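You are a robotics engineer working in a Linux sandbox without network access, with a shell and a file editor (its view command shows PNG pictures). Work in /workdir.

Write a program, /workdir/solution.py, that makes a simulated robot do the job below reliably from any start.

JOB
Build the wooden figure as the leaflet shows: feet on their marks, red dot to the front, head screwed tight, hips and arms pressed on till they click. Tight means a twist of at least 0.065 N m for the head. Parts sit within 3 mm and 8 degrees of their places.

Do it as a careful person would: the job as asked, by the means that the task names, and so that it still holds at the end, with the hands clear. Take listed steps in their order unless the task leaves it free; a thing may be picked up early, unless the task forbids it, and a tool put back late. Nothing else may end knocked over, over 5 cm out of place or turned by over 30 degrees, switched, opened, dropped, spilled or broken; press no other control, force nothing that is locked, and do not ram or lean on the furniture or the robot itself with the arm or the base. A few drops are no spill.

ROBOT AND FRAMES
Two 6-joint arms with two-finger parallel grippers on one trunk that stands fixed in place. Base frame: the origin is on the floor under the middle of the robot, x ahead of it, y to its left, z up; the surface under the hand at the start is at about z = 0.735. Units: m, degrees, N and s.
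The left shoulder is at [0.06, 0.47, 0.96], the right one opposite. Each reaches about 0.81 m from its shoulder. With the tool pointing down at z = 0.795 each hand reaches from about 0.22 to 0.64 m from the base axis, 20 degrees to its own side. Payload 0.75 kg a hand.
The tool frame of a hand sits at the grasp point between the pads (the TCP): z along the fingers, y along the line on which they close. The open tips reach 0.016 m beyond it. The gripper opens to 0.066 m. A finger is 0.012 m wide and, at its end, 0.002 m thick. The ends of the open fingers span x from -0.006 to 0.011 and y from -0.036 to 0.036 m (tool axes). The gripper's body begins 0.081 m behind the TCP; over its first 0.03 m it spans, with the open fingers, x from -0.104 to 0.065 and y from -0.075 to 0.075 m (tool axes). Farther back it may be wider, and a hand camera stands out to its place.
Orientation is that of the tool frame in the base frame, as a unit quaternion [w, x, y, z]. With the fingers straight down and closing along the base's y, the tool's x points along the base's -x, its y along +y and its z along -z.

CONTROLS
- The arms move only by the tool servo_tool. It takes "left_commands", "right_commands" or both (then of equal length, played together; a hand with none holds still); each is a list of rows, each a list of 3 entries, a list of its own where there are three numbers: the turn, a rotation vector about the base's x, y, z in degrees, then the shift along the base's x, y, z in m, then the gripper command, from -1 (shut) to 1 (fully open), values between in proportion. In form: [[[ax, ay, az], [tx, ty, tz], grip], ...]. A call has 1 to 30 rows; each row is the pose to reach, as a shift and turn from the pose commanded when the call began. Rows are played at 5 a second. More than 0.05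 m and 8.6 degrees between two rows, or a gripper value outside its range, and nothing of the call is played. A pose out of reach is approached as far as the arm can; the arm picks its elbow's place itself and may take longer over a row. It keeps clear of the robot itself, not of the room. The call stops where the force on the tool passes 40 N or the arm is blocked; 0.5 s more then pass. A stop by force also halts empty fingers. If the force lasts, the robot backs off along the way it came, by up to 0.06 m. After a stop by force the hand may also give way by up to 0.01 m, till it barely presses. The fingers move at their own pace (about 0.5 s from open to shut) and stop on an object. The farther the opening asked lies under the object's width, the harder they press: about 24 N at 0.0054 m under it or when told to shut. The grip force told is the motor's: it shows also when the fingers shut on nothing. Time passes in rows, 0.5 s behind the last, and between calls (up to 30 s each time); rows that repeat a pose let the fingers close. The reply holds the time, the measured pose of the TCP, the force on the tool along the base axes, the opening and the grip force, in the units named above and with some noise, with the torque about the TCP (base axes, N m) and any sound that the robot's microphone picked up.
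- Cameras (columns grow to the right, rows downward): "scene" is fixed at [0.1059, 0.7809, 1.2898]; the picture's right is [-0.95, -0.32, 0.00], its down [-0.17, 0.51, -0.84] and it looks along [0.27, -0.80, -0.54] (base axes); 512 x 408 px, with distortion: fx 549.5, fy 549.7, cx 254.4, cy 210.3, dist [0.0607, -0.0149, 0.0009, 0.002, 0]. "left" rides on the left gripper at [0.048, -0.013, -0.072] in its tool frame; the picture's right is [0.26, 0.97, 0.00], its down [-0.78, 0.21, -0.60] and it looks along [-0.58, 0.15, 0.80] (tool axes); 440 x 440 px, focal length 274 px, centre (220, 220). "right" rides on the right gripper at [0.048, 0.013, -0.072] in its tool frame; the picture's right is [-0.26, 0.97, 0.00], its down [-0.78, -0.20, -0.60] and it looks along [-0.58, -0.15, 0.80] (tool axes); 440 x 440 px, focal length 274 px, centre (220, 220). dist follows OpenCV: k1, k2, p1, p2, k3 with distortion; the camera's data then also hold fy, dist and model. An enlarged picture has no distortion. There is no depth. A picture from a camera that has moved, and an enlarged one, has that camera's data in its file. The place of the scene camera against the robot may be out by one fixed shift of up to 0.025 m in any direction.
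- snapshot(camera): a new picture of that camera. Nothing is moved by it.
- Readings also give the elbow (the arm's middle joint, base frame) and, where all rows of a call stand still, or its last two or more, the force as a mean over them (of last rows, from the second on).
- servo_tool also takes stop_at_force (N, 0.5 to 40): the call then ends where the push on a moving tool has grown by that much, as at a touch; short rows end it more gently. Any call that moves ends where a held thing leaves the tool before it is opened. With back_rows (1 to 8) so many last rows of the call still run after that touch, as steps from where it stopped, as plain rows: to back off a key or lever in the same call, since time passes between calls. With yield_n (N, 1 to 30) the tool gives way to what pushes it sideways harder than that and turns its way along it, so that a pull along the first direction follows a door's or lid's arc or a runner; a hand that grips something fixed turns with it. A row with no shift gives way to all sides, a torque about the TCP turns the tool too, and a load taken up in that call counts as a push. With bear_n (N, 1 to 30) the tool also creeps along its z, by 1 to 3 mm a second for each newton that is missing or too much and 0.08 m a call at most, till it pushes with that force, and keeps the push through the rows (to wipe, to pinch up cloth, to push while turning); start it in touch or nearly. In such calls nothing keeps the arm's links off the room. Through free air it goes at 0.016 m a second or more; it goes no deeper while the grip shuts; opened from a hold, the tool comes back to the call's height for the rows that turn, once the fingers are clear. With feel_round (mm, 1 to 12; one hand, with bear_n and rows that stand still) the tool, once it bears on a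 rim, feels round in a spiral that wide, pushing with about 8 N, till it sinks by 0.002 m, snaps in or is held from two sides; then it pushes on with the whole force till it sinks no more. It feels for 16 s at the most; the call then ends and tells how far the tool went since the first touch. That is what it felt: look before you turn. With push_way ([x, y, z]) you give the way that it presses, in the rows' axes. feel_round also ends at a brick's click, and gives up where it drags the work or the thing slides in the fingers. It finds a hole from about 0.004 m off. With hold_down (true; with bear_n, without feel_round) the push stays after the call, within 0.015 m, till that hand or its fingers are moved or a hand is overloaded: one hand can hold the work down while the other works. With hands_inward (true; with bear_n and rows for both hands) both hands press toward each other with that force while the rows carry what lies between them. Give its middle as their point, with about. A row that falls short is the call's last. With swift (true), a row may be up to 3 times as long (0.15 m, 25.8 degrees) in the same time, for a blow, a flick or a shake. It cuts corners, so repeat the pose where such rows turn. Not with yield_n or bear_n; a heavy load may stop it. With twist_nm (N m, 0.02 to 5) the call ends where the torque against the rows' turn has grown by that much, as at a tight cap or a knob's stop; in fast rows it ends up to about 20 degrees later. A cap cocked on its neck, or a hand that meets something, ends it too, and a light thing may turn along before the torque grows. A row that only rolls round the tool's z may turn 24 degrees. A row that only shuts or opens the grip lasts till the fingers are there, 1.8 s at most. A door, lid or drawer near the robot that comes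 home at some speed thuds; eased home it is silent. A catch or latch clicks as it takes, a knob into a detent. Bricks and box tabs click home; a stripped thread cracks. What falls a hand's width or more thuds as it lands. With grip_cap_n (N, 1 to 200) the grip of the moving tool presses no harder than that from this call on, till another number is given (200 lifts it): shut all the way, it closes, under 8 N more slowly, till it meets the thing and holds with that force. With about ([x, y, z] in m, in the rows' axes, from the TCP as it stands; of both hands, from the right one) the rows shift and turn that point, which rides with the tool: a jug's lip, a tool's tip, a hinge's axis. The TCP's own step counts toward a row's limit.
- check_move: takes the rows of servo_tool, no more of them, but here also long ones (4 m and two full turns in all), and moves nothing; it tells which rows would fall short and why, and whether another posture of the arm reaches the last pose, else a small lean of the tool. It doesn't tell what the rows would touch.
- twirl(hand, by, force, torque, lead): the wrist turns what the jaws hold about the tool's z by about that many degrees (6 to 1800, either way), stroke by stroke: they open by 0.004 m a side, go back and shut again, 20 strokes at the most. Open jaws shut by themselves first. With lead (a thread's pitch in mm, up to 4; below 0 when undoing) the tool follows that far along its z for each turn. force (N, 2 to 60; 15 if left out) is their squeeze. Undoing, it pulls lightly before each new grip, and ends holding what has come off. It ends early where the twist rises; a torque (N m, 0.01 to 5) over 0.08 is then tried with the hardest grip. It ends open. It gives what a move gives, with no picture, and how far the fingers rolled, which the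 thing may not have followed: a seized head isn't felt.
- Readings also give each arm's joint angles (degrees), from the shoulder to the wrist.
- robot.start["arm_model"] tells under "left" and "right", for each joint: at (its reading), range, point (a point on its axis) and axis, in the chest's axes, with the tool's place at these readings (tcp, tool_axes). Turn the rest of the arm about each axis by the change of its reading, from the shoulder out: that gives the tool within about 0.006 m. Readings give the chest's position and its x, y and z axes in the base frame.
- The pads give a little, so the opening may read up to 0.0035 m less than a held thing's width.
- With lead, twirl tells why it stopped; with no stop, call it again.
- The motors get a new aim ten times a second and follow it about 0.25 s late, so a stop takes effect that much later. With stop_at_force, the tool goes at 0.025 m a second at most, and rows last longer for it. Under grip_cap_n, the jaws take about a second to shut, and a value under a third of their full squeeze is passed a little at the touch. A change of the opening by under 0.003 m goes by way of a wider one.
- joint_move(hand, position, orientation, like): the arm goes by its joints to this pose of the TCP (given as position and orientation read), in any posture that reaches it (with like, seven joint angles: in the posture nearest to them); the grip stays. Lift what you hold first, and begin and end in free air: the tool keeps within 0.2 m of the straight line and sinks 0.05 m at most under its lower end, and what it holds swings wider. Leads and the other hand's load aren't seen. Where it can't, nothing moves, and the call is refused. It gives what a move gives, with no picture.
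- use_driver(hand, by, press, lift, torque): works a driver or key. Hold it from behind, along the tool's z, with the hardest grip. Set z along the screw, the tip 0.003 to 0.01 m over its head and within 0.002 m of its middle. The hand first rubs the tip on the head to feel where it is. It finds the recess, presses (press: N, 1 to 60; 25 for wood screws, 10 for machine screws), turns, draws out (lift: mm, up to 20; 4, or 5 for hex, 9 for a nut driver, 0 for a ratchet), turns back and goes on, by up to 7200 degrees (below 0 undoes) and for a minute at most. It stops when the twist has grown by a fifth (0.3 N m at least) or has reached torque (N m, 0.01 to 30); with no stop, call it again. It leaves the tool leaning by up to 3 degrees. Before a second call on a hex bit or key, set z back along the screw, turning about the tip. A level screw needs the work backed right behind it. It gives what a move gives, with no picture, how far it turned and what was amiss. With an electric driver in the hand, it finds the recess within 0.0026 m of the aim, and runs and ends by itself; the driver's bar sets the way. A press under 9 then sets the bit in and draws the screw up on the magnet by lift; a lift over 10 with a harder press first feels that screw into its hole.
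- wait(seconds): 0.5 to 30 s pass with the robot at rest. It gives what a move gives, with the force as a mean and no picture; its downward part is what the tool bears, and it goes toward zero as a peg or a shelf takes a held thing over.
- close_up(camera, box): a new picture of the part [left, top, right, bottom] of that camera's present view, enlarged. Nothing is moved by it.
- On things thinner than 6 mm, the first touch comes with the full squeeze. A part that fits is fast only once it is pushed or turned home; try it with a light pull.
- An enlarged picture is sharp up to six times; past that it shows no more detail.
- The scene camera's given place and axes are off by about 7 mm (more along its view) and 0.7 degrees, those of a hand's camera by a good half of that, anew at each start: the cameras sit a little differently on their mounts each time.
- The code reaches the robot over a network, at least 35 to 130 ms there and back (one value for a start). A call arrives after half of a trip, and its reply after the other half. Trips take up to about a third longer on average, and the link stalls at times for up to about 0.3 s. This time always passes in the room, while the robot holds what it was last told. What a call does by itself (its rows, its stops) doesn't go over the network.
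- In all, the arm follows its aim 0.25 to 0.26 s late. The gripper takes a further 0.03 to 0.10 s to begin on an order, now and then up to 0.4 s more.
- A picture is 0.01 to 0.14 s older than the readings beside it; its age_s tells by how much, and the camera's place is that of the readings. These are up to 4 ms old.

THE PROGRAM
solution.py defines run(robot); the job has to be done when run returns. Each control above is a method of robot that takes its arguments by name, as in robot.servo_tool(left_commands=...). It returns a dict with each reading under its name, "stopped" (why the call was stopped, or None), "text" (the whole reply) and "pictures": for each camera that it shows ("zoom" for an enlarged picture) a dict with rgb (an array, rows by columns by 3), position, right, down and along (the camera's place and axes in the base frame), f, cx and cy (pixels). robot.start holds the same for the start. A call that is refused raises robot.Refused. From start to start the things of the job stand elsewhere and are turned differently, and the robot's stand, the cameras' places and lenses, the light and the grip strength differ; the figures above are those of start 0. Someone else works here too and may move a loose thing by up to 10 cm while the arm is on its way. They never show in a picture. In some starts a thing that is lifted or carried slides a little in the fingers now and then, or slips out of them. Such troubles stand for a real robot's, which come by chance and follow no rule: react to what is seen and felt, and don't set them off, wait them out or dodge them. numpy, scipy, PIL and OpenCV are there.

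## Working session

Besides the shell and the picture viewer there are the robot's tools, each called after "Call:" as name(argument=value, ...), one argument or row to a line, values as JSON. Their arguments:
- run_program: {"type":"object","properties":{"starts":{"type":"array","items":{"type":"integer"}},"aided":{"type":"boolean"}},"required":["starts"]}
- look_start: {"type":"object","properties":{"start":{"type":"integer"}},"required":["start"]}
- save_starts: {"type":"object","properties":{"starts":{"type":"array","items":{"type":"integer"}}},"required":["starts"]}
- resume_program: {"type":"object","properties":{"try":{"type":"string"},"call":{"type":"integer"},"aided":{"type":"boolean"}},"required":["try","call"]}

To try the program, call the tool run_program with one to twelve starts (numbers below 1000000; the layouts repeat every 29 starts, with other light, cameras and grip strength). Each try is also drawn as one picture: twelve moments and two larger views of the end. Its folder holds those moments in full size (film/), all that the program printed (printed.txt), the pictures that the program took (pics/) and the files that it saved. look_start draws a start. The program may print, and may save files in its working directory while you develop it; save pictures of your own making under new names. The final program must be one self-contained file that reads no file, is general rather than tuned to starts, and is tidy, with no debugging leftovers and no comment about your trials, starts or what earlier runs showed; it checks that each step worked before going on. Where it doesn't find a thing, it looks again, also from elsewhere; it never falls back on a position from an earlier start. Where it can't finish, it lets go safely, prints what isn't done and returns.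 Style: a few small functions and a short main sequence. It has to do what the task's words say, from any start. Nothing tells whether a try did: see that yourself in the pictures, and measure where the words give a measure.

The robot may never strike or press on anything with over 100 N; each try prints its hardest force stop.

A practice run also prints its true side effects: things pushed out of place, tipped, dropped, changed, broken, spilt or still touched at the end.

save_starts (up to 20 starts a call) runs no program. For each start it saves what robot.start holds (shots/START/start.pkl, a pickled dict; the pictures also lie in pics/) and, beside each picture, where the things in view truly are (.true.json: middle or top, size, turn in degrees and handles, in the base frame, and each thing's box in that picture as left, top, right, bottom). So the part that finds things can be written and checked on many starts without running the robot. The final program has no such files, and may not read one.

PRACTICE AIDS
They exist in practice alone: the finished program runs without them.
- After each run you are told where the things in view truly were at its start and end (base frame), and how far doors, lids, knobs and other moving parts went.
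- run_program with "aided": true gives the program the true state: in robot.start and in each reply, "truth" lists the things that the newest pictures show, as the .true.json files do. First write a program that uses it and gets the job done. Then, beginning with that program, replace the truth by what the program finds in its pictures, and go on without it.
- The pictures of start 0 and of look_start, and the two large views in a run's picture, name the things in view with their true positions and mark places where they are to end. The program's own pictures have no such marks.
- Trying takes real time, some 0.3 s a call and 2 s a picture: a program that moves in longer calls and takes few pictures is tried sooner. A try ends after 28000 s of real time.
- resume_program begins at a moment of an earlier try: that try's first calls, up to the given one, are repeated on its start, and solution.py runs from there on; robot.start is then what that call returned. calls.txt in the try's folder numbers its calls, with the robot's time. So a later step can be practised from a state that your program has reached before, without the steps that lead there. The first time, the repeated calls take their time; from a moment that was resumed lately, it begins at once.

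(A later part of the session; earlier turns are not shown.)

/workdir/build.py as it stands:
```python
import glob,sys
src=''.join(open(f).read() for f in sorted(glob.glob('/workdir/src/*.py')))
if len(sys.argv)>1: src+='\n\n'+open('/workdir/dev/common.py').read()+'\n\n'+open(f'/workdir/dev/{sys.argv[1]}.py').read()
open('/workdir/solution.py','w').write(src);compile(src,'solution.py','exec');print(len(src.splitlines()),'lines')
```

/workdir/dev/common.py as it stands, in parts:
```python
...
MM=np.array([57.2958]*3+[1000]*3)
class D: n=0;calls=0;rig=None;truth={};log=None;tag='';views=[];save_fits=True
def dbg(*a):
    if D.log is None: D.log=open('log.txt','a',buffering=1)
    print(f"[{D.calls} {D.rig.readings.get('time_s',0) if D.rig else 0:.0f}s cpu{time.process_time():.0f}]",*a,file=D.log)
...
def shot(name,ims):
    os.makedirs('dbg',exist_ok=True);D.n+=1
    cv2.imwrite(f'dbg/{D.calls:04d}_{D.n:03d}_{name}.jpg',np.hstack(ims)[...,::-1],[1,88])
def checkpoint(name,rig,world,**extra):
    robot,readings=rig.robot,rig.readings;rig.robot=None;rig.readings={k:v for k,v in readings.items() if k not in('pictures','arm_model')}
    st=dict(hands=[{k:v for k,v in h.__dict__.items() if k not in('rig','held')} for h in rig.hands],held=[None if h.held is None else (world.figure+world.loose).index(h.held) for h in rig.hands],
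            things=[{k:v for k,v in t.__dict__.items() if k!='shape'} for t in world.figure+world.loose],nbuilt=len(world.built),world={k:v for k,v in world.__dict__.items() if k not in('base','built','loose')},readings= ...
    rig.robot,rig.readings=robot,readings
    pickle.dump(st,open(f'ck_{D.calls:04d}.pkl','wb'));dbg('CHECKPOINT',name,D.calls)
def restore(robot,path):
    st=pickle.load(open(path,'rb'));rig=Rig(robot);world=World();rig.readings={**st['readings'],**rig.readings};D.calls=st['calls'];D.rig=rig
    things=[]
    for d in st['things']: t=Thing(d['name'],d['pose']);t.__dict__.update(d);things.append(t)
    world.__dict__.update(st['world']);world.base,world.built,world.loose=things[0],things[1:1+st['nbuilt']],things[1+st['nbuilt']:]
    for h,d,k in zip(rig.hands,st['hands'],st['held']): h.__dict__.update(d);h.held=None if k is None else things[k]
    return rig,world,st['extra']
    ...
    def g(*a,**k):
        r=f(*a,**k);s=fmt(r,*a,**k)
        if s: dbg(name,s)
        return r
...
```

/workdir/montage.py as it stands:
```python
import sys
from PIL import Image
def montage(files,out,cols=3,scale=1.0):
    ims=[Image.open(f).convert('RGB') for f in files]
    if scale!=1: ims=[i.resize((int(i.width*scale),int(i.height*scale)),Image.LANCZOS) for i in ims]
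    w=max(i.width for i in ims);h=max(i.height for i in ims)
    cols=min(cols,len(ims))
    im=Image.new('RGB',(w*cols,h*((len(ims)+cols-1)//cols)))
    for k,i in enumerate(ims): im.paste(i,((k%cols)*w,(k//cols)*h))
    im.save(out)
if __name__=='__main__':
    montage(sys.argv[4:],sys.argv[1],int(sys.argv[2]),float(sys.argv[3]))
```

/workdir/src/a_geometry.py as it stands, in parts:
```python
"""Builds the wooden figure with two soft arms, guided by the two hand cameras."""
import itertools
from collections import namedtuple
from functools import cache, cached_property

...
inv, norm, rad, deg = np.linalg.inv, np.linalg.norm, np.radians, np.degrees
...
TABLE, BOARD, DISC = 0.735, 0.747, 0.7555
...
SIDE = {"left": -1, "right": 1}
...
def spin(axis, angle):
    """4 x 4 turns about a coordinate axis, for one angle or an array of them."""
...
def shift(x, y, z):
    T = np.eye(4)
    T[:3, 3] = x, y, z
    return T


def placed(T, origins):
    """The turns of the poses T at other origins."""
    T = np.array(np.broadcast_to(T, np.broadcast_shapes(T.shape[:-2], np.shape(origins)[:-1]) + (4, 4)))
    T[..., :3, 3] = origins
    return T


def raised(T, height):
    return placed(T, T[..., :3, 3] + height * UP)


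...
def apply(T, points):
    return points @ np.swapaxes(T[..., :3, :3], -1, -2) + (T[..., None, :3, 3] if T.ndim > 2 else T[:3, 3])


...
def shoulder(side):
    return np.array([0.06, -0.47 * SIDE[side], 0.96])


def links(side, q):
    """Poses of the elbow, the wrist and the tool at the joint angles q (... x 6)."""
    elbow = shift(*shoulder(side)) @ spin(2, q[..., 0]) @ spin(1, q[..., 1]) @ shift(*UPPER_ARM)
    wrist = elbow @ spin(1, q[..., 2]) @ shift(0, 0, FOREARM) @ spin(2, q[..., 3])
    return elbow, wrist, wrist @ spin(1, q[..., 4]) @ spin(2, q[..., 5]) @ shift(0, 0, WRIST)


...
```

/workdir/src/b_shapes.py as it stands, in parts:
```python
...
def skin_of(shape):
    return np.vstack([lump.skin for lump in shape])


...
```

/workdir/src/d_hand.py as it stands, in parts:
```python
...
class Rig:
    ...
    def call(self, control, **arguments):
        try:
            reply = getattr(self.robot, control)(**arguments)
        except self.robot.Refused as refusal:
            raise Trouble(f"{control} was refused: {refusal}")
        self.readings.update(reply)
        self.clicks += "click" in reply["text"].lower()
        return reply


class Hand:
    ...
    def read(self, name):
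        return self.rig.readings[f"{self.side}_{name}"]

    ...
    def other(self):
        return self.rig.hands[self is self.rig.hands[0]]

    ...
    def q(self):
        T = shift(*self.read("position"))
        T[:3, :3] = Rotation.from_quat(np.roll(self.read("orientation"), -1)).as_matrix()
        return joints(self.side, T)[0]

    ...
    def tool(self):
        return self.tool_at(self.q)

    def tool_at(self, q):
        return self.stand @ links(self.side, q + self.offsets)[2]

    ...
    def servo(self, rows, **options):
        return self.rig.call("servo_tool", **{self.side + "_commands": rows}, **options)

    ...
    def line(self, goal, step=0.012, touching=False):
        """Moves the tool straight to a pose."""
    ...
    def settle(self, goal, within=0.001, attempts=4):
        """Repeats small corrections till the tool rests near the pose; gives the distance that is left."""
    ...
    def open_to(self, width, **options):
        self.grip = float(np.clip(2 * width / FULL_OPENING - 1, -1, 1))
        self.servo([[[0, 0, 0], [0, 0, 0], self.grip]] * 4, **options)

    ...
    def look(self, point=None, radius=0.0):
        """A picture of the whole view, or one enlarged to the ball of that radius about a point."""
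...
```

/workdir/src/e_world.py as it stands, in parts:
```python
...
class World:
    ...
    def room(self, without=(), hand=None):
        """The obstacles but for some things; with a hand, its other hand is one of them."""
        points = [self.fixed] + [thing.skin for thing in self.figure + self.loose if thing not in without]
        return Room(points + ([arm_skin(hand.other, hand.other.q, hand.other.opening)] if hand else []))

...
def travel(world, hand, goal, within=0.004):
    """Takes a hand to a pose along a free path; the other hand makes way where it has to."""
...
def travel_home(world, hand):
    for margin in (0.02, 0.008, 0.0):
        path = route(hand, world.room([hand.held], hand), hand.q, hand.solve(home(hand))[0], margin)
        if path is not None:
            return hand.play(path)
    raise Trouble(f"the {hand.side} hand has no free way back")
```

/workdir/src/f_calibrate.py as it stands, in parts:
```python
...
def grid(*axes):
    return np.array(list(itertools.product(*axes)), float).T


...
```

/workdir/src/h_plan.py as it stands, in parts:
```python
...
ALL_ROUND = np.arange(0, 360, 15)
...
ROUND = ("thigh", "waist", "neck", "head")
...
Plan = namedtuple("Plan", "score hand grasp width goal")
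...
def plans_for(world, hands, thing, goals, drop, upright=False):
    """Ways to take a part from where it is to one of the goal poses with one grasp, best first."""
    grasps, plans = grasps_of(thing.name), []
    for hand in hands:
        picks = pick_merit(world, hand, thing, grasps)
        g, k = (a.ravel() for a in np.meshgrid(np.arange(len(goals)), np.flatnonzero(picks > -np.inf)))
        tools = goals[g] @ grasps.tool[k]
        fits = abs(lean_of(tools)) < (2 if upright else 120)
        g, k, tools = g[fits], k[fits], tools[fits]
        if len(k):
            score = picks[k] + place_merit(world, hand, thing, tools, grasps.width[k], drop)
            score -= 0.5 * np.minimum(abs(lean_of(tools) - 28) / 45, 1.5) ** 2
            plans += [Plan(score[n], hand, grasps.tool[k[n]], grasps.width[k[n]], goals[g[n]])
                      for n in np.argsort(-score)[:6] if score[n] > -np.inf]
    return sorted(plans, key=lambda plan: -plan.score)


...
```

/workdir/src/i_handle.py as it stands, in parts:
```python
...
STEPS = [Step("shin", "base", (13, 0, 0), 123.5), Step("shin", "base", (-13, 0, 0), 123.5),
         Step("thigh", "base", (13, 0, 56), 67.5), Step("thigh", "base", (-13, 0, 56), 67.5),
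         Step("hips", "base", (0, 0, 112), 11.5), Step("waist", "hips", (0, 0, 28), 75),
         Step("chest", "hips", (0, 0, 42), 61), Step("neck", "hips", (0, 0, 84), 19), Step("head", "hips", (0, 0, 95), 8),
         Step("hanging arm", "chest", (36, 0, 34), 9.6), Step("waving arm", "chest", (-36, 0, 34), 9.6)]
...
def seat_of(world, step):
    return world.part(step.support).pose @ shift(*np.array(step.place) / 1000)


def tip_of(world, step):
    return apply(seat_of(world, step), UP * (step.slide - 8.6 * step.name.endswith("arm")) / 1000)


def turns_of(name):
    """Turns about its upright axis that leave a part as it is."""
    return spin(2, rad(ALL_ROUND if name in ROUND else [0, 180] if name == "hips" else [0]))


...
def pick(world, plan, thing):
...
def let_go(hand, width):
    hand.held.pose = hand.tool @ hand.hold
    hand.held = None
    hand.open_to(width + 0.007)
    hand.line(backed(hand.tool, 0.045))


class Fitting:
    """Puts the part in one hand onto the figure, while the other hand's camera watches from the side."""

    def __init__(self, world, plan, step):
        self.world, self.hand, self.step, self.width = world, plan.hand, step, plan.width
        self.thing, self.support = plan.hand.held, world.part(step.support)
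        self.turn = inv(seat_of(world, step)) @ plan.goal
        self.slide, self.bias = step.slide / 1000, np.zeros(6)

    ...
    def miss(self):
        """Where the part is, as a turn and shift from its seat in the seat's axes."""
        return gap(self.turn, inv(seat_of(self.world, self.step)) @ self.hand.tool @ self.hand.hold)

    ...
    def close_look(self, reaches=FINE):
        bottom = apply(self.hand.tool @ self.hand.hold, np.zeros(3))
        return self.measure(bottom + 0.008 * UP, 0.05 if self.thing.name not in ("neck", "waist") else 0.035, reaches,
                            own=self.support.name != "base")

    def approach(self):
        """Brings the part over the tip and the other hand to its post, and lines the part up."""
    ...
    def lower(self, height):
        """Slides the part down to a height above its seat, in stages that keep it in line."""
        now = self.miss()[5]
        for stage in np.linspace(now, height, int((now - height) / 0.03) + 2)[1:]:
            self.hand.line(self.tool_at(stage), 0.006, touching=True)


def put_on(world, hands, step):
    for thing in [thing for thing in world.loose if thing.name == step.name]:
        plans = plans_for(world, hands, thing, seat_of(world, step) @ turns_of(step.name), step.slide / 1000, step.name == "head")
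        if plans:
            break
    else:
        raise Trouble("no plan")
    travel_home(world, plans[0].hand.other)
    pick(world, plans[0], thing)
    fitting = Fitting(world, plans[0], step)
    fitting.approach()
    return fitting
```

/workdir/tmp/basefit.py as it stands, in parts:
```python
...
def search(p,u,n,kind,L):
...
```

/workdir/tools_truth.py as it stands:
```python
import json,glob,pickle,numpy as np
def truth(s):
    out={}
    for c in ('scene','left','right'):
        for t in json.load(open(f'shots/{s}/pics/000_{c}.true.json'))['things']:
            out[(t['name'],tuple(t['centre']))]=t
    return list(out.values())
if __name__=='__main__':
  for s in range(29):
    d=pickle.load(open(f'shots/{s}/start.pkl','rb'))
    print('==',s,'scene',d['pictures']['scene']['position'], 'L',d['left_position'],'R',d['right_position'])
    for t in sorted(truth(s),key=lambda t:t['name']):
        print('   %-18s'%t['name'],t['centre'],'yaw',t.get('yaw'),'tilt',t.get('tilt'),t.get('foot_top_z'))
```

View /workdir/runs/012_start7/film.png

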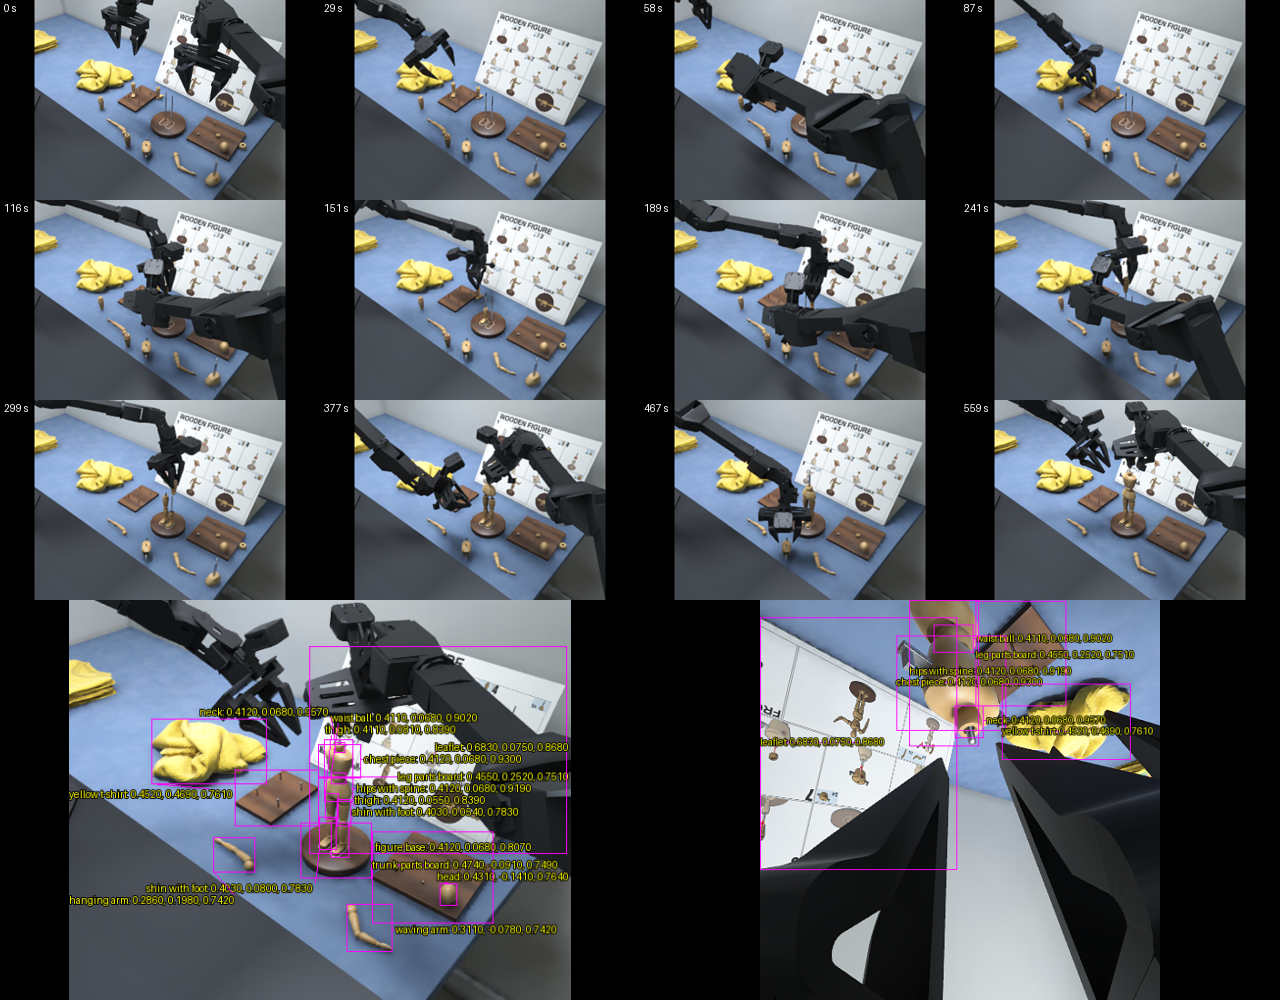

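```bash
cd /workdir
grep -v "  fit fig" runs/012_start20/log.txt | grep -E "servo|press|engage|plans|CHECK" | cut -c1-170; python3 - <<'E'
from tools_truth import truth
import numpy as np
for s in range(29):
    T={t['name']:t for t in truth(s)}
    b=T.get('figure base');h=T.get('head')
    d=lambda c:(round(float(np.hypot(c[0]-.06,c[1]-.47)),2),round(float(np.hypot(c[0]-.06,c[1]+.47)),2))
    print(s,b['centre'][:2],b['yaw'],d(b['centre']),'head',h and (h['centre'],d(h['centre'])), 'leaf',T.get('leaflet',{}).get('centre',[0,0])[:2])
E
```

```text
[40 64s cpu8] CHECKPOINT step0 40
[40 64s cpu9] plans_for shin left score 4.49 lean 20->20
[71 110s cpu10] engage miss [  0.19  -0.14   0.38  -0.15   0.02 117.79]
[82 122s cpu10] CHECKPOINT step1 82
[82 122s cpu11] plans_for shin left score 4.53 lean 20->20
[113 165s cpu12] engage miss [ -0.27  -0.07   0.43   0.81   0.04 115.77]
[124 178s cpu12] CHECKPOINT step2 124
[124 178s cpu13] plans_for thigh left score 4.81 lean 20->20
[158 237s cpu15] engage miss [-0.15  0.24  0.06  0.51  0.   63.4 ]
[168 247s cpu15] CHECKPOINT step3 168
[168 247s cpu16] plans_for thigh left score 4.81 lean 20->20
[198 290s cpu17] engage miss [-0.16  0.09  0.07 -0.77  0.07 60.25]
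[207 298s cpu17] CHECKPOINT step4 207
[207 298s cpu17] plans_for hips right score 3.91 lean 50->50
[244 344s cpu18] engage miss [-0.15  0.18 -0.04  0.45  0.08  5.06]
[248 346s cpu19]     servo_tool {} None heard: snap
[249 347s cpu19] press 0.012 [-1.35 -0.2   0.28  1.35 -1.53  0.23] [-2.6, 0.5, 10.8] 0
[250 349s cpu19] press 0.02 [-2.22 -0.21  0.58  2.87 -2.87  0.53] [-3.2, -2.8, 16.9] 0
[251 351s cpu19] press 0.03 [-3.06 -0.3   1.21  4.33 -4.53  0.68] [-5.2, -6.2, 20.6] 0
[252 354s cpu19] press 0.045 [-3.96 -0.72  1.49  7.21 -6.85 -1.74] [-7.6, -15.0, 25.9] 0
[257 358s cpu19] CHECKPOINT step5 257
[257 358s cpu19] plans_for waist left score 4.56 lean 10->10
[288 398s cpu20] engage miss [ 0.14  0.44 -0.13 -0.39 -1.28 69.93]
[298 408s cpu20] CHECKPOINT step6 298
[298 408s cpu20] plans_for chest left score 4.66 lean 20->20
[338 463s cpu22] engage miss [-0.29 -0.14 -0.31  0.17  0.38 56.16]
[347 471s cpu22] CHECKPOINT step7 347
[347 471s cpu22] plans_for neck right score 2.95 lean -30->-30
[407 535s cpu23] engage miss [ 0.25 -0.35 -0.07  0.11 -1.79 14.72]
[415 541s cpu24] CHECKPOINT step8 415
0 [0.326, 0.131] -83.0 (0.43, 0.66) head ([0.374, -0.087, 0.764], (0.64, 0.5)) leaf [0.642, 0.127]
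1 [0.361, 0.087] -90.0 (0.49, 0.63) head ([0.424, -0.137, 0.764], (0.71, 0.49)) leaf [0.679, 0.087]
2 [0.422, 0.091] -88.0 (0.52, 0.67) head ([0.438, -0.148, 0.764], (0.72, 0.5)) leaf [0.673, 0.032]
3 [0.34, 0.122] -89.0 (0.45, 0.65) head ([0.4, -0.103, 0.764], (0.67, 0.5)) leaf [0.642, 0.109]
4 [0.501, 0.085] 88.0 (0.59, 0.71) head ([0.419, -0.127, 0.764], (0.7, 0.5)) leaf [0.689, 0.047]
5 [0.328, 0.137] -87.0 (0.43, 0.66) head ([0.374, -0.087, 0.764], (0.64, 0.5)) leaf [0.643, 0.095]
6 [0.385, 0.085] -90.0 (0.5, 0.64) head ([0.369, -0.155, 0.752], (0.7, 0.44)) leaf [0.689, 0.045]
7 [0.413, 0.067] -88.0 (0.54, 0.64) head ([0.43, -0.141, 0.764], (0.71, 0.5)) leaf [0.683, 0.075]
8 [0.393, 0.034] -84.0 (0.55, 0.6) head ([0.419, -0.175, 0.764], (0.74, 0.46)) leaf [0.689, -0.005]
9 [0.404, 0.033] -171.0 (0.56, 0.61) head ([0.424, -0.187, 0.764], (0.75, 0.46)) leaf [0.692, -0.016]
10 [0.276, 0.129] -177.0 (0.4, 0.64) head ([0.382, -0.061, 0.764], (0.62, 0.52)) leaf [0.639, 0.095]
11 [0.385, 0.035] -90.0 (0.54, 0.6) head ([0.424, -0.187, 0.764], (0.75, 0.46)) leaf [0, 0]
12 [0.372, 0.081] -93.0 (0.5, 0.63) head ([0.448, -0.156, 0.764], (0.74, 0.5)) leaf [0.696, 0.116]
13 [0.542, 0.074] 174.0 (0.62, 0.73) head ([0.529, -0.149, 0.764], (0.78, 0.57)) leaf [0, 0]
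14 [0.399, 0.029] -100.0 (0.56, 0.6) head ([0.444, -0.139, 0.764], (0.72, 0.51)) leaf [0.691, -0.008]
15 [0.433, -0.027] 5.0 (0.62, 0.58) head ([0.506, -0.246, 0.764], (0.84, 0.5)) leaf [0, 0]
16 [0.433, 0.138] -95.0 (0.5, 0.71) head ([0.507, -0.105, 0.764], (0.73, 0.58)) leaf [0.743, 0.087]
17 [0.358, 0.009] 5.0 (0.55, 0.56) head ([0.474, -0.187, 0.764], (0.78, 0.5)) leaf [0, 0]
18 [0.469, 0.085] -169.0 (0.56, 0.69) head ([0.441, -0.102, 0.764], (0.69, 0.53)) leaf [0.679, 0.021]
19 [0.385, -0.015] -90.0 (0.58, 0.56) head ([0.435, -0.236, 0.764], (0.8, 0.44)) leaf [0, 0]
20 [0.384, 0.08] -87.0 (0.51, 0.64) head ([0.441, -0.101, 0.764], (0.69, 0.53)) leaf [0.685, 0.036]
21 [0.474, 0.0] -135.0 (0.63, 0.63) head ([0.337, -0.193, 0.764], (0.72, 0.39)) leaf [0.66, -0.243]
22 [0.373, 0.081] -85.0 (0.5, 0.63) head ([0.424, -0.137, 0.764], (0.71, 0.49)) leaf [0.69, 0.066]
23 [0.38, -0.018] -88.0 (0.58, 0.55) head ([0.443, -0.264, 0.764], (0.83, 0.43)) leaf [0, 0]
24 [0.31, -0.02] -174.0 (0.55, 0.51) head ([0.424, -0.236, 0.764], (0.79, 0.43)) leaf [0.694, -0.059]
25 [0.361, 0.029] -1.0 (0.53, 0.58) head ([0.434, -0.143, 0.764], (0.72, 0.5)) leaf [0.7, -0.005]
26 [0.381, 0.089] -84.0 (0.5, 0.64) head ([0.438, -0.155, 0.764], (0.73, 0.49)) leaf [0.677, 0.071]
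27 [0.473, 0.089] -178.0 (0.56, 0.7) head ([0.411, -0.123, 0.764], (0.69, 0.49)) leaf [0.683, 0.041]
28 [0.365, -0.027] -87.0 (0.58, 0.54) head ([0.424, -0.237, 0.764], (0.8, 0.43)) leaf [0.689, -0.055]
```

```bash
cd /workdir; python3 - <<'E'
import re
p='src/d_hand.py';s=open(p).read()
s=s.replace('''self.clicks += "click" in reply["text"].lower()''','''self.clicks += bool(re.search("heard:.*(snap|click)", reply["text"]))''');open(p,'w').write(s)
p='src/a_geometry.py';s=open(p).read()
s=s.replace('import itertools\n','import itertools\nimport re\n');open(p,'w').write(s)
p='src/h_plan.py';s=open(p).read()
s=s.replace('''            plans += [Plan(score[n], hand, grasps.tool[k[n]], grasps.width[k[n]], goals[g[n]])
                      for n in np.argsort(-score)[:6] if score[n] > -np.inf]
    return sorted(plans, key=lambda plan: -plan.score)
''','''            order = np.argsort(-score)
            best = set(order[:6]) | set(order[np.unique(g[order], return_index=True)[1]])
            plans += [Plan(score[n], hand, grasps.tool[k[n]], grasps.width[k[n]], goals[g[n]])
                      for n in best if score[n] > -np.inf]
    return sorted(plans, key=lambda plan: -plan.score)


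def free_spots(world, thing, radius):
    """Places on the table with that much room around them, the handiest for both hands first."""
    x, y = grid(np.arange(0.24, 0.56, 0.01), np.arange(-0.2, 0.3, 0.01))
    spots = np.c_[x, y, 0 * x + TABLE]
    low, tall = (cKDTree(points[points[:, 2] > TABLE + height, :2]).query(spots[:, :2])[0] - radius
                 for points in [world.room([thing]).tree.data] for height in (0.0, 0.12))
    far = np.max([norm((spots - shoulder(side))[:, :2], axis=1) for side in SIDE], 0)
    score = np.minimum(low, 0.04) + 0.5 * np.minimum(tall, 0.13) - 0.3 * np.maximum(far, 0.56) - np.maximum(0.27 - x, 0)
    chosen = []
    for k in np.argsort(-score):
        if low[k] > 0.008 and all(norm(spots[k] - spot) > 0.035 for spot in chosen):
            chosen.append(spots[k])
    return chosen


def relay_plan(world, hands, thing, onward):
    """A way to stand a part elsewhere on the table, so that onward(part there) finds good plans for it."""
    rest = shift(0, 0, 0.0075) @ spin(0, np.pi / 2) if thing.name.endswith("arm") else np.eye(4)
    footprint = apply(rest, skin_of(thing.shape))
    rest = shift(*-(footprint.min(0) + footprint.max(0))[:2] / 2, 0) @ rest
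    found, pose = [], thing.pose
    for spot in free_spots(world, thing, np.ptp(footprint[:, :2], axis=0).max() / 2)[:8]:
        goals = shift(*spot) @ spin(2, rad(ALL_ROUND[::2])) @ rest
        for plan in plans_for(world, hands, thing, goals, 0.01)[5::2][:1 if thing.name in ROUND else 6]:
            thing.pose = plan.goal
            found += [(min(plan.score, after.score), plan) for after in onward()[:1]]
            thing.pose = pose
        if any(score > 3.5 for score, _ in found):
            break
    return max(found, key=lambda f: f[0])[1] if found else None
''');open(p,'w').write(s)
p='src/i_handle.py';s=open(p).read()
s=s.replace('''class Fitting:''','''def set_down(world, plan):
    hand = plan.hand
    travel(world, hand, raised(plan.goal @ inv(hand.hold), 0.02), 0.002)
    hand.settle(raised(plan.goal @ inv(hand.hold), 0.004), 0.0015, 2)
    hand.line(raised(plan.goal @ inv(hand.hold), -0.002), 0.003, touching=True)
    thing = hand.held
    let_go(hand, plan.width)
    thing.pose = placed(plan.goal, np.r_[thing.pose[:2, 3], plan.goal[2, 3]])


class Fitting:''')
s=s[:s.index('def put_on')]+'''def put_on(world, hands, step):
    def plans(thing):
        return plans_for(world, hands, thing, seat_of(world, step) @ turns_of(step.name), step.slide / 1000, step.name == "head")

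    thing = next(thing for thing in world.loose if thing.name == step.name)
    if not plans(thing):
        plan = relay_plan(world, hands, thing, lambda: plans(thing))
        travel_home(world, plan.hand.other)
        pick(world, plan, thing)
        set_down(world, plan)
    plan = plans(thing)[0]
    travel_home(world, plan.hand.other)
    pick(world, plan, thing)
    fitting = Fitting(world, plan, step)
    fitting.approach()
    return fitting
''';open(p,'w').write(s)
E
cat > dev/h1.py <<'E'
def tr(name):
    t=[t for t in D.rig.readings.get('truth') or [] if t['name']==name]
    return t and (t[0]['centre'],t[0].get('yaw'),t[0].get('tilt'),{k:v for k,v in t[0].items() if k not in('name','centre','yaw','tilt','size','box','boxes')})
def run(robot):
    rig,world,_=restore(robot,'/workdir/runs/012_start20/ck_0415.pkl')
    try:
        f=put_on(world,rig.hands,STEPS[8]);h=f.hand
        f.close_look();h.settle(f.tool_at(f.slide+0.003),0.0006,4);f.close_look()
        checkpoint('head over',rig,world,step=8,side=h.side,turn=f.turn,bias=f.bias,width=f.width)
        h.line(f.tool_at(f.slide-0.006),0.003,touching=True);f.close_look();dbg(tr('head'),h.read('contact_force'))
        for k in range(6):
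            r=rig.call('twirl',hand=h.side,by=720,force=10,torque=0.075,lead=0.9)
            dbg('twirl',r['stopped'],r['text'][-400:],h.q*57.3,h.opening,f.miss()*MM)
            v=h.other.look(tip_of(world,STEPS[8]),0.03);shot('tw',[v.rgb[::-1,::-1]]);dbg(tr('head'),tr('figure base'),tr('neck'))
    except Exception: dbg(traceback.format_exc());print('EXC')
E
python3 build.py h1
```

```text
1401 lines
```

Call:
resume_program(
  try="012_start20",
  call=415,
  aided=true,
)

```text
start 20: the program ran to its end; ended at 799 s after 70 calls; force stops 0; side effects: lf head is still touched; picture: runs/013_start20/film.png
truly, at the start (base frame, m): figure base middle [0.384, 0.08, 0.807], turned -87.0 degrees; shin with foot middle [0.355, 0.328, 0.763], turned 34.0 degrees; thigh middle [0.463, 0.304, 0.763], turned -118.0 degrees; shin with foot middle [0.545, 0.299, 0.763], turned -140.0 degrees; thigh middle [0.548, 0.18, 0.763], turned 36.0 degrees; waist ball middle [0.48, 0.137, 0.742], turned -104.0 degrees; chest piece middle [0.52, 0.072, 0.756], turned -18.0 degrees; neck middle [0.503, -0.195, 0.74], turned 107.0 degrees; hips with spine middle [0.451, -0.186, 0.786], turned -126.0 degrees; head middle [0.441, -0.101, 0.764], turned 133.0 degrees; hanging arm middle [0.319, 0.236, 0.742], turned 180.0 degrees; waving arm middle [0.303, -0.077, 0.742], turned -145.0 degrees; leg parts board middle [0.46, 0.235, 0.751], turned -90.0 degrees; yellow t-shirt middle [0.452, 0.469, 0.761], its own corners (two of the hem, then the upper outer ends) [[0.47, 0.461, 0.736], [0.436, 0.519, 0.736], [0.414, 0.556, 0.74], [0.519, 0.396, 0.736]], the middle of its top edge [0.452, 0.584, 0.736], 24% lying open; trunk parts board middle [0.482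, -0.085, 0.749], turned -84.0 degrees; leaflet middle [0.685, 0.036, 0.868], turned -92.0 degrees
truly, at the end (base frame, m): figure base middle [0.381, 0.08, 0.807], turned -90.0 degrees; shin with foot middle [0.372, 0.094, 0.783], turned -91.0 degrees; thigh middle [0.38, 0.094, 0.839], turned 122.0 degrees; shin with foot middle [0.372, 0.067, 0.783], turned -90.0 degrees; thigh middle [0.38, 0.067, 0.839], turned -47.0 degrees; waist ball middle [0.381, 0.081, 0.902], turned -76.0 degrees; chest piece middle [0.381, 0.081, 0.93], turned -88.0 degrees; neck middle [0.381, 0.081, 0.957], turned 81.0 degrees; hips with spine middle [0.381, 0.08, 0.919], turned -88.0 degrees; head middle [0.381, 0.08, 0.982], turned -152.0 degrees; hanging arm middle [0.319, 0.236, 0.742], turned 180.0 degrees; waving arm middle [0.303, -0.077, 0.742], turned -145.0 degrees; leg parts board middle [0.46, 0.235, 0.751], turned -90.0 degrees; trunk parts board middle [0.482, -0.085, 0.749], turned -84.0 degrees; leaflet middle [0.685, 0.036, 0.868], turned -92.0 degrees
```

```bash
cd /workdir; grep -v "  fit fig" runs/013_start20/log.txt | cut -c1-420 | grep -v "^left_\|^right_\|^chest" | head -90; ls runs/013_start20/dbg | tail -12
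```

```text
[415 541s cpu2] plans_for head none
[415 541s cpu3] plans_for head right score 4.80 lean 10->10
[415 541s cpu3] plans_for head left score 4.70 lean 0->0
[422 565s cpu3] refind head 0.91 [ 0.03  0.01 -0.09  2.24 -3.5   0.05]
[424 566s cpu3] refind head 0.91 [ 0.02  0.02 -0.26 -0.28 -0.13 -0.2 ]
[430 573s cpu3] pick head width 24.1/25.7 hold err [ 0.06 -0.08 -0.25 -0.84  0.    0.28]
[439 590s cpu4] plans_for head left score 4.70 lean 0->0
[445 604s cpu4] refind head 0.76 [-0.   -0.    0.03  0.04  0.4  -0.25]
[447 606s cpu4] refind head 0.72 [-0.   -0.   -0.15  0.29  0.03 -0.22]
[451 611s cpu4] pick head width 24.0/25.7 hold err [ 0.28 -0.15 -0.2   0.07  0.   -0.52]
[458 623s cpu4] measure [0.72 0.67] miss [-0.23  1.13  0.    0.09 -1.62 27.42]
[460 623s cpu5] measure [0.71 0.56] miss [-1.06  0.82  0.01  0.45 -1.92 27.97]
[464 625s cpu5] measure [0.76 0.56] miss [-0.41 -0.52 -0.    0.67  0.58 12.9 ]
[470 629s cpu5] measure [0.78 0.56] miss [-0.6  -0.07 -0.    0.27 -0.71 11.7 ]
[470 629s cpu5] CHECKPOINT head over 470
[473 631s cpu5] measure [0.77 0.52] miss [-0.48 -0.53 -0.   -0.08 -0.3   5.46]
[473 631s cpu5] ([0.383, 0.081, 0.983], -84.0, 0, {'foot_top_z': [0.966, 1.0]}) [7.1, -8.0, 10.8]
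[474 696s cpu5]     twirl {'hand': 'left', 'by': 720, 'force': 10, 'torque': 0.075, 'lead': 0.9} None fingers rolled: 416.0 | strokes: 8
[474 696s cpu5] twirl None 7]
fingers rolled: 416.0
strokes: 8 [-49.3   32.37  55.15  -1.38  95.41 170.64] 0.0386 [   0.1     3.24 -137.01    1.36    1.84   10.93]
[475 696s cpu5] ([0.382, 0.08, 0.983], -138.0, 0, {'foot_top_z': [0.966, 1.0]}) ([0.382, 0.08, 0.807], -88.0, 0, {'foot_top_z': [0.735, 0.879]}) ([0.382, 0.08, 0.957], 102.0, 0, {'foot_top_z': [0.951, 0.962]})
[476 737s cpu5]     twirl {'hand': 'left', 'by': 720, 'force': 10, 'torque': 0.075, 'lead': 0.9} the arm has no room for the strokes fingers rolled: 184.0 | strokes: 5 | stopped: the arm has no room for the strokes
[476 737s cpu5] twirl the arm has no room for the strokes ontact_force: [-0.4, -0.1, 0.2]
fingers rolled: 184.0
strokes: 5
stopped: the arm has no room for the strokes [-49.44  33.16  53.53  -1.46  95.67 175.28] 0.0246 [  -0.66    3.35 -141.8    -3.62    0.18   12.23]
[477 737s cpu5] ([0.382, 0.08, 0.982], 39.0, 0, {'foot_top_z': [0.965, 0.999]}) ([0.382, 0.08, 0.807], -89.0, 0, {'foot_top_z': [0.735, 0.879]}) ([0.382, 0.08, 0.957], 104.0, 0, {'foot_top_z': [0.951, 0.962]})
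[478 778s cpu5]     twirl {'hand': 'left', 'by': 720, 'force': 10, 'torque': 0.075, 'lead': 0.9} the arm has no room for the strokes fingers rolled: 195.0 | strokes: 5 | stopped: the arm has no room for the strokes
[478 778s cpu5] twirl the arm has no room for the strokes tact_force: [-0.2, 0.4, 0.3]
fingers rolled: 195.0
strokes: 5
stopped: the arm has no room for the strokes [-49.6   32.89  52.31  -1.11  97.35 173.11] 0.0222 [  -0.28    2.89 -139.8    -1.8     1.54   21.04]
[479 778s cpu5] ([0.381, 0.08, 0.982], -152.0, 0, {'foot_top_z': [0.965, 0.999]}) ([0.381, 0.08, 0.807], -90.0, 0, {'foot_top_z': [0.735, 0.879]}) ([0.381, 0.08, 0.957], 81.0, 0, {'foot_top_z': [0.951, 0.962]})
[480 794s cpu5]     twirl {'hand': 'left', 'by': 720, 'force': 10, 'torque': 0.075, 'lead': 0.9} the grip shut on nothing fingers rolled: 0.0 | strokes: 0 | stopped: the grip shut on nothing
[480 794s cpu5] twirl the grip shut on nothing 0.6]
fingers rolled: 0.0
strokes: 0
stopped: the grip shut on nothing [-49.41  32.29  51.44  -0.92  98.01 160.62] 0.0 [  -1.2     1.98 -127.14   -0.43   -0.66   30.82]
[481 794s cpu5] ([0.381, 0.08, 0.982], -152.0, 0, {'foot_top_z': [0.965, 0.999]}) ([0.381, 0.08, 0.807], -90.0, 0, {'foot_top_z': [0.735, 0.879]}) ([0.381, 0.081, 0.957], 81.0, 0, {'foot_top_z': [0.951, 0.962]})
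[482 796s cpu5]     twirl {'hand': 'left', 'by': 720, 'force': 10, 'torque': 0.075, 'lead': 0.9} the jaws are shut, and hold nothing fingers rolled: 0.0 | strokes: 0 | stopped: the jaws are shut, and hold nothing
[482 796s cpu5] twirl the jaws are shut, and hold nothing t_mean force: [0.03, -0.28, -0.16]
fingers rolled: 0.0
strokes: 0
stopped: the jaws are shut, and hold nothing [-49.4   32.31  51.41  -0.92  98.03 160.63] 0.0 [  -1.2     1.98 -127.14   -0.44   -0.76   30.82]
[483 796s cpu5] ([0.381, 0.08, 0.982], -152.0, 0, {'foot_top_z': [0.965, 0.999]}) ([0.381, 0.08, 0.807], -90.0, 0, {'foot_top_z': [0.735, 0.879]}) ([0.381, 0.081, 0.957], 81.0, 0, {'foot_top_z': [0.951, 0.962]})
[484 798s cpu5]     twirl {'hand': 'left', 'by': 720, 'force': 10, 'torque': 0.075, 'lead': 0.9} the jaws are shut, and hold nothing fingers rolled: 0.0 | strokes: 0 | stopped: the jaws are shut, and hold nothing
[484 798s cpu5] twirl the jaws are shut, and hold nothing mean force: [-0.01, -0.02, -0.01]
fingers rolled: 0.0
strokes: 0
stopped: the jaws are shut, and hold nothing [-49.37  32.25  51.52  -1.01  97.92 160.65] 0.0 [  -1.3     2.08 -127.13   -0.48   -0.75   30.83]
[485 798s cpu5] ([0.381, 0.08, 0.982], -152.0, 0, {'foot_top_z': [0.965, 0.999]}) ([0.381, 0.08, 0.807], -90.0, 0, {'foot_top_z': [0.735, 0.879]}) ([0.381, 0.081, 0.957], 81.0, 0, {'foot_top_z': [0.951, 0.962]})
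0447_004_find.jpg
0458_005_head.jpg
0460_006_head.jpg
0464_007_head.jpg
0470_008_head.jpg
0473_009_head.jpg
0475_010_tw.jpg
0477_011_tw.jpg
0479_012_tw.jpg
0481_013_tw.jpg
0483_014_tw.jpg
0485_015_tw.jpg
```

```bash
cd /workdir; cat > dev/h2.py <<'E'
def tr(name):
    t=[t for t in D.rig.readings.get('truth') or [] if t['name']==name]
    return t and (t[0]['centre'],t[0].get('yaw'))
def run(robot):
    rig,world,ex=restore(robot,'/workdir/runs/013_start20/ck_0470.pkl')
    try:
        h=rig.hands[0];step=STEPS[8];f=Fitting(world,Plan(0,h,None,ex['width'],seat_of(world,step)@ex['turn']),step);f.bias=ex['bias']
        h.line(f.tool_at(f.slide-0.005),0.003,touching=True);dbg(f.miss()*MM,h.read('contact_force'),h.q*57.3)
        def roll(angle,per,**k):
            axis=links(h.side,h.q)[2][:3,2];n=int(abs(angle)/per)+1
            rows=[[(axis*angle*(i+1)/n).tolist(),[0,0,0],h.grip] for i in range(n)]
            return h.servo(rows+rows[-1:]*2,**k)
        def state(tag):
            dbg(tag,'q',h.q*57.3,'w %.1f'%(h.opening*1e3),'Fg',h.read('gripper_force'),'M',h.read('moment'),'F',h.read('contact_force'),'miss',(f.miss()*MM)[[0,1,3,4,5]])
        def see():
            v=h.other.look(tip_of(world,STEPS[8]),0.03);shot('tw',[v.rgb[::-1,::-1]]);dbg('   truth',tr('head'),tr('figure base'),tr('neck'))
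        roll(160-deg(h.q[5]),15,twist_nm=0.05);state('first');see()
        for k in range(11):
            h.open_to(0.036);roll(-140-deg(h.q[5]),23);state('back')
            h.open_to(0,grip_cap_n=10);state('shut')
            r=roll(300,15,twist_nm=0.05);state('turned');see()
            if r['stopped']:
                checkpoint('stopped',rig,world)
                for j in range(8):
                    roll(3,3);state('  more')
                see();break
    except Exception: dbg(traceback.format_exc());print('EXC')
E
python3 build.py h2
```

```text
1413 lines
```

Call:
resume_program(
  try="013_start20",
  call=470,
  aided=true,
)

```text
start 20: the program ran to its end; ended at 699 s after 32 calls; force stops 0; side effects: lf head is still touched; picture: runs/014_start20/film.png
truly, at the start (base frame, m): figure base middle [0.384, 0.08, 0.807], turned -87.0 degrees; shin with foot middle [0.355, 0.328, 0.763], turned 34.0 degrees; thigh middle [0.463, 0.304, 0.763], turned -118.0 degrees; shin with foot middle [0.545, 0.299, 0.763], turned -140.0 degrees; thigh middle [0.548, 0.18, 0.763], turned 36.0 degrees; waist ball middle [0.48, 0.137, 0.742], turned -104.0 degrees; chest piece middle [0.52, 0.072, 0.756], turned -18.0 degrees; neck middle [0.503, -0.195, 0.74], turned 107.0 degrees; hips with spine middle [0.451, -0.186, 0.786], turned -126.0 degrees; head middle [0.441, -0.101, 0.764], turned 133.0 degrees; hanging arm middle [0.319, 0.236, 0.742], turned 180.0 degrees; waving arm middle [0.303, -0.077, 0.742], turned -145.0 degrees; leg parts board middle [0.46, 0.235, 0.751], turned -90.0 degrees; yellow t-shirt middle [0.452, 0.469, 0.761], its own corners (two of the hem, then the upper outer ends) [[0.47, 0.461, 0.736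], [0.436, 0.519, 0.736], [0.414, 0.556, 0.74], [0.519, 0.396, 0.736]], the middle of its top edge [0.452, 0.584, 0.736], 24% lying open; trunk parts board middle [0.482, -0.085, 0.749], turned -84.0 degrees; leaflet middle [0.685, 0.036, 0.868], turned -92.0 degrees
truly, at the end (base frame, m): figure base middle [0.376, 0.093, 0.81], turned -71.0 degrees; shin with foot middle [0.362, 0.102, 0.787], turned -74.0 degrees; thigh middle [0.375, 0.106, 0.842], turned 139.0 degrees; shin with foot middle [0.37, 0.076, 0.787], turned -70.0 degrees; thigh middle [0.383, 0.081, 0.842], turned -31.0 degrees; waist ball middle [0.385, 0.096, 0.905], turned -54.0 degrees; chest piece middle [0.388, 0.097, 0.933], turned -69.0 degrees; neck middle [0.39, 0.098, 0.96], turned 146.0 degrees; hips with spine middle [0.386, 0.096, 0.922], turned -69.0 degrees; head middle [0.392, 0.098, 0.986], turned -97.0 degrees; hanging arm middle [0.319, 0.236, 0.742], turned 180.0 degrees; waving arm middle [0.303, -0.077, 0.742], turned -145.0 degrees; leg parts board middle [0.46, 0.235, 0.751], turned -90.0 degrees; trunk parts board middle [0.482, -0.085, 0.749], turned -84.0 degrees; leaflet middle [0.685, 0.036, 0.868], turned -92.0 degrees
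```

```bash
cd /workdir; cut -c1-260 runs/014_start20/log.txt; python3 montage.py tmp/m.png 4 0.6 runs/014_start20/dbg/*.jpg
```

```text
[471 630s cpu0] [-0.35  0.49 -0.07 -0.1  -0.2   5.82] [7.9, -9.3, 8.3] [-49.24  31.72  57.24  -1.58  92.45  33.66]
[472 633s cpu0] first q [-48.88  31.9   56.94  -1.91  93.75 159.9 ] w 24.0 Fg 29.8 M [-0.09, -0.23, 0.02] F [-5.2, 6.8, -3.0] miss [0.44 3.83 3.07 0.62 5.94]
[473 633s cpu0]    truth ([0.382, 0.085, 0.984], 150.0) ([0.382, 0.082, 0.808], -87.0) ([0.382, 0.085, 0.957], 146.0)
[475 639s cpu0] back q [ -48.72   33.85   55.51   -2.84   95.05 -139.27] w 36.0 Fg 0.0 M [0.11, 0.02, -0.03] F [6.4, -6.6, 0.8] miss [-1.29 -8.33  1.53  2.69 -3.7 ]
[476 641s cpu0] shut q [ -48.68   33.84   55.47   -2.85   95.09 -139.56] w 21.7 Fg 9.3 M [0.05, 0.06, 0.02] F [4.5, -4.8, 0.3] miss [-1.28 -8.35  1.7   2.47 -3.4 ]
[477 647s cpu0] turned q [-49.7   34.63  53.52  -1.33  96.95 159.67] w 21.7 Fg 8.4 M [0.06, 0.17, 0.02] F [6.8, -7.9, 4.0] miss [ 3.65  3.61 -0.21  4.39 -0.41]
[478 647s cpu0]    truth ([0.381, 0.079, 0.986], -147.0) ([0.369, 0.086, 0.811], 132.0) ([0.378, 0.08, 0.96], -11.0)
[480 653s cpu0] back q [ -48.77   35.78   52.65   -2.75   97.94 -139.16] w 35.9 Fg 0.3 M [0.16, 0.13, -0.02] F [8.3, -11.4, 1.9] miss [ -3.65 -10.12   2.01   3.09  -5.75]
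[481 656s cpu0] shut q [ -48.83   35.67   52.74   -2.77   98.08 -139.31] w 20.6 Fg 8.7 M [-0.02, -0.03, 0.02] F [2.2, -2.7, 0.2] miss [ -3.78 -10.25   2.32   4.11  -5.15]
[482 662s cpu0] turned q [-49.72  36.95  49.85  -0.57 100.65 159.94] w 20.8 Fg 9.1 M [0.11, 0.12, 0.03] F [7.3, -9.5, 4.7] miss [ 6.66  3.15  2.22  2.72 -1.67]
[483 662s cpu0]    truth ([0.384, 0.08, 0.986], 14.0) ([0.373, 0.089, 0.811], -73.0) ([0.382, 0.082, 0.96], -102.0)
[485 668s cpu0] back q [ -48.98   38.43   48.08   -2.26  102.33 -139.22] w 36.0 Fg 0.7 M [0.11, 0.15, -0.03] F [9.4, -11.4, 4.3] miss [ -6.99 -11.9    2.55   3.42  -5.31]
[486 671s cpu0] shut q [ -49.29   38.17   48.38   -2.41  102.02 -139.63] w 0.8 Fg 0.1 M [0.2, 0.06, -0.02] F [8.4, -11.9, 1.6] miss [ -6.61 -11.79   0.52   6.07  -4.59]
[487 677s cpu0] turned q [-50.11  39.83  45.53  -0.58 104.63 159.83] w 0.6 Fg 0.1 M [0.19, 0.07, 0.06] F [8.8, -13.5, 3.5] miss [ 9.8   3.62  0.59  5.81 -4.73]
[488 677s cpu0]    truth ([0.394, 0.1, 0.986], -132.0) ([0.377, 0.095, 0.811], -72.0) ([0.391, 0.099, 0.96], 170.0)
[490 684s cpu1] back q [ -48.94   40.57   44.52   -2.29  105.93 -138.95] w 35.8 Fg 0.3 M [0.1, -0.01, -0.02] F [9.4, -10.9, 2.9] miss [ -9.48 -14.04   4.21   4.13  -5.59]
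[491 687s cpu1] shut q [ -49.08   40.44   44.63   -2.2   105.83 -139.16] w 18.8 Fg 7.5 M [0.16, 0.05, 0.01] F [5.3, -7.5, 0.9] miss [ -9.46 -13.8    3.65   4.92  -4.99]
[492 688s cpu1]     servo_tool {'twist_nm': 0.05} stopped in row 3 (left hand): the held thing left the tool; the commanded pose is now the measured one stopped in row 3 (left hand): the held thing left the tool; the commanded pose is now the measured one
[492 688s cpu1] turned q [ -49.15   40.32   43.75   -3.52  106.48 -110.39] w 4.4 Fg 0.7 M [0.18, 0.11, 0.05] F [3.7, -5.6, 6.5] miss [ -4.35 -14.34   0.23   9.32   0.78]
[493 688s cpu1]    truth ([0.388, 0.097, 0.986], -100.0) ([0.375, 0.093, 0.81], -72.0) ([0.387, 0.097, 0.959], 146.0)
[493 688s cpu1] CHECKPOINT stopped 493
[494 690s cpu1]   more q [ -49.27   40.33   43.97   -3.63  106.4  -107.79] w 0.0 Fg 14.5 M [-0.06, -0.09, 0.01] F [-0.6, -0.3, 0.5] miss [ -4.07 -14.49  -0.21  10.75  -0.31]
[495 691s cpu1]   more q [ -49.31   40.2    44.28   -3.64  106.03 -104.67] w 0.0 Fg 15.5 M [-0.11, -0.14, 0.02] F [0.3, -0.8, 0.8] miss [ -3.58 -14.19  -0.74  10.86  -0.8 ]
[496 692s cpu1]   more q [ -49.26   40.37   43.88   -3.78  106.58 -101.58] w 0.0 Fg 15.4 M [-0.17, -0.08, 0.0] F [-8.3, 7.6, -4.2] miss [ -3.33 -14.51  -0.1   11.35  -0.1 ]
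[497 694s cpu1]   more q [-49.27  40.28  44.39  -3.91 106.02 -98.55] w 0.0 Fg 14.6 M [0.19, 0.05, 0.02] F [5.9, -8.6, 5.8] miss [ -2.76 -14.33  -0.83  11.62  -1.99]
[498 695s cpu1]   more q [-49.31  40.33  44.39  -3.76 106.09 -95.77] w 0.0 Fg 15.8 M [-0.11, -0.02, 0.01] F [-0.9, -0.9, 0.5] miss [ -2.71 -14.26  -0.42  11.58  -2.39]
[499 696s cpu1]   more q [-49.26  40.33  44.39  -3.98 106.12 -92.67] w 0.0 Fg 15.2 M [-0.13, -0.17, 0.01] F [-3.8, 2.7, -2.2] miss [ -2.17 -14.29  -0.5   11.97  -2.28]
[500 698s cpu1]   more q [-49.18  40.31  44.35  -4.   106.16 -89.79] w 0.0 Fg 15.0 M [-0.05, -0.17, 0.06] F [-4.6, 3.2, -2.6] miss [ -1.84 -14.14  -0.13  11.44  -1.88]
[501 699s cpu1]   more q [-49.11  40.35  44.26  -4.08 106.23 -86.42] w 0.0 Fg 15.0 M [-0.01, -0.11, 0.05] F [-1.7, 0.1, 0.9] miss [ -1.42 -14.05   0.07  11.16  -1.78]
[502 699s cpu1]    truth ([0.392, 0.098, 0.986], -97.0) ([0.376, 0.093, 0.81], -71.0) ([0.39, 0.098, 0.96], 146.0)
```

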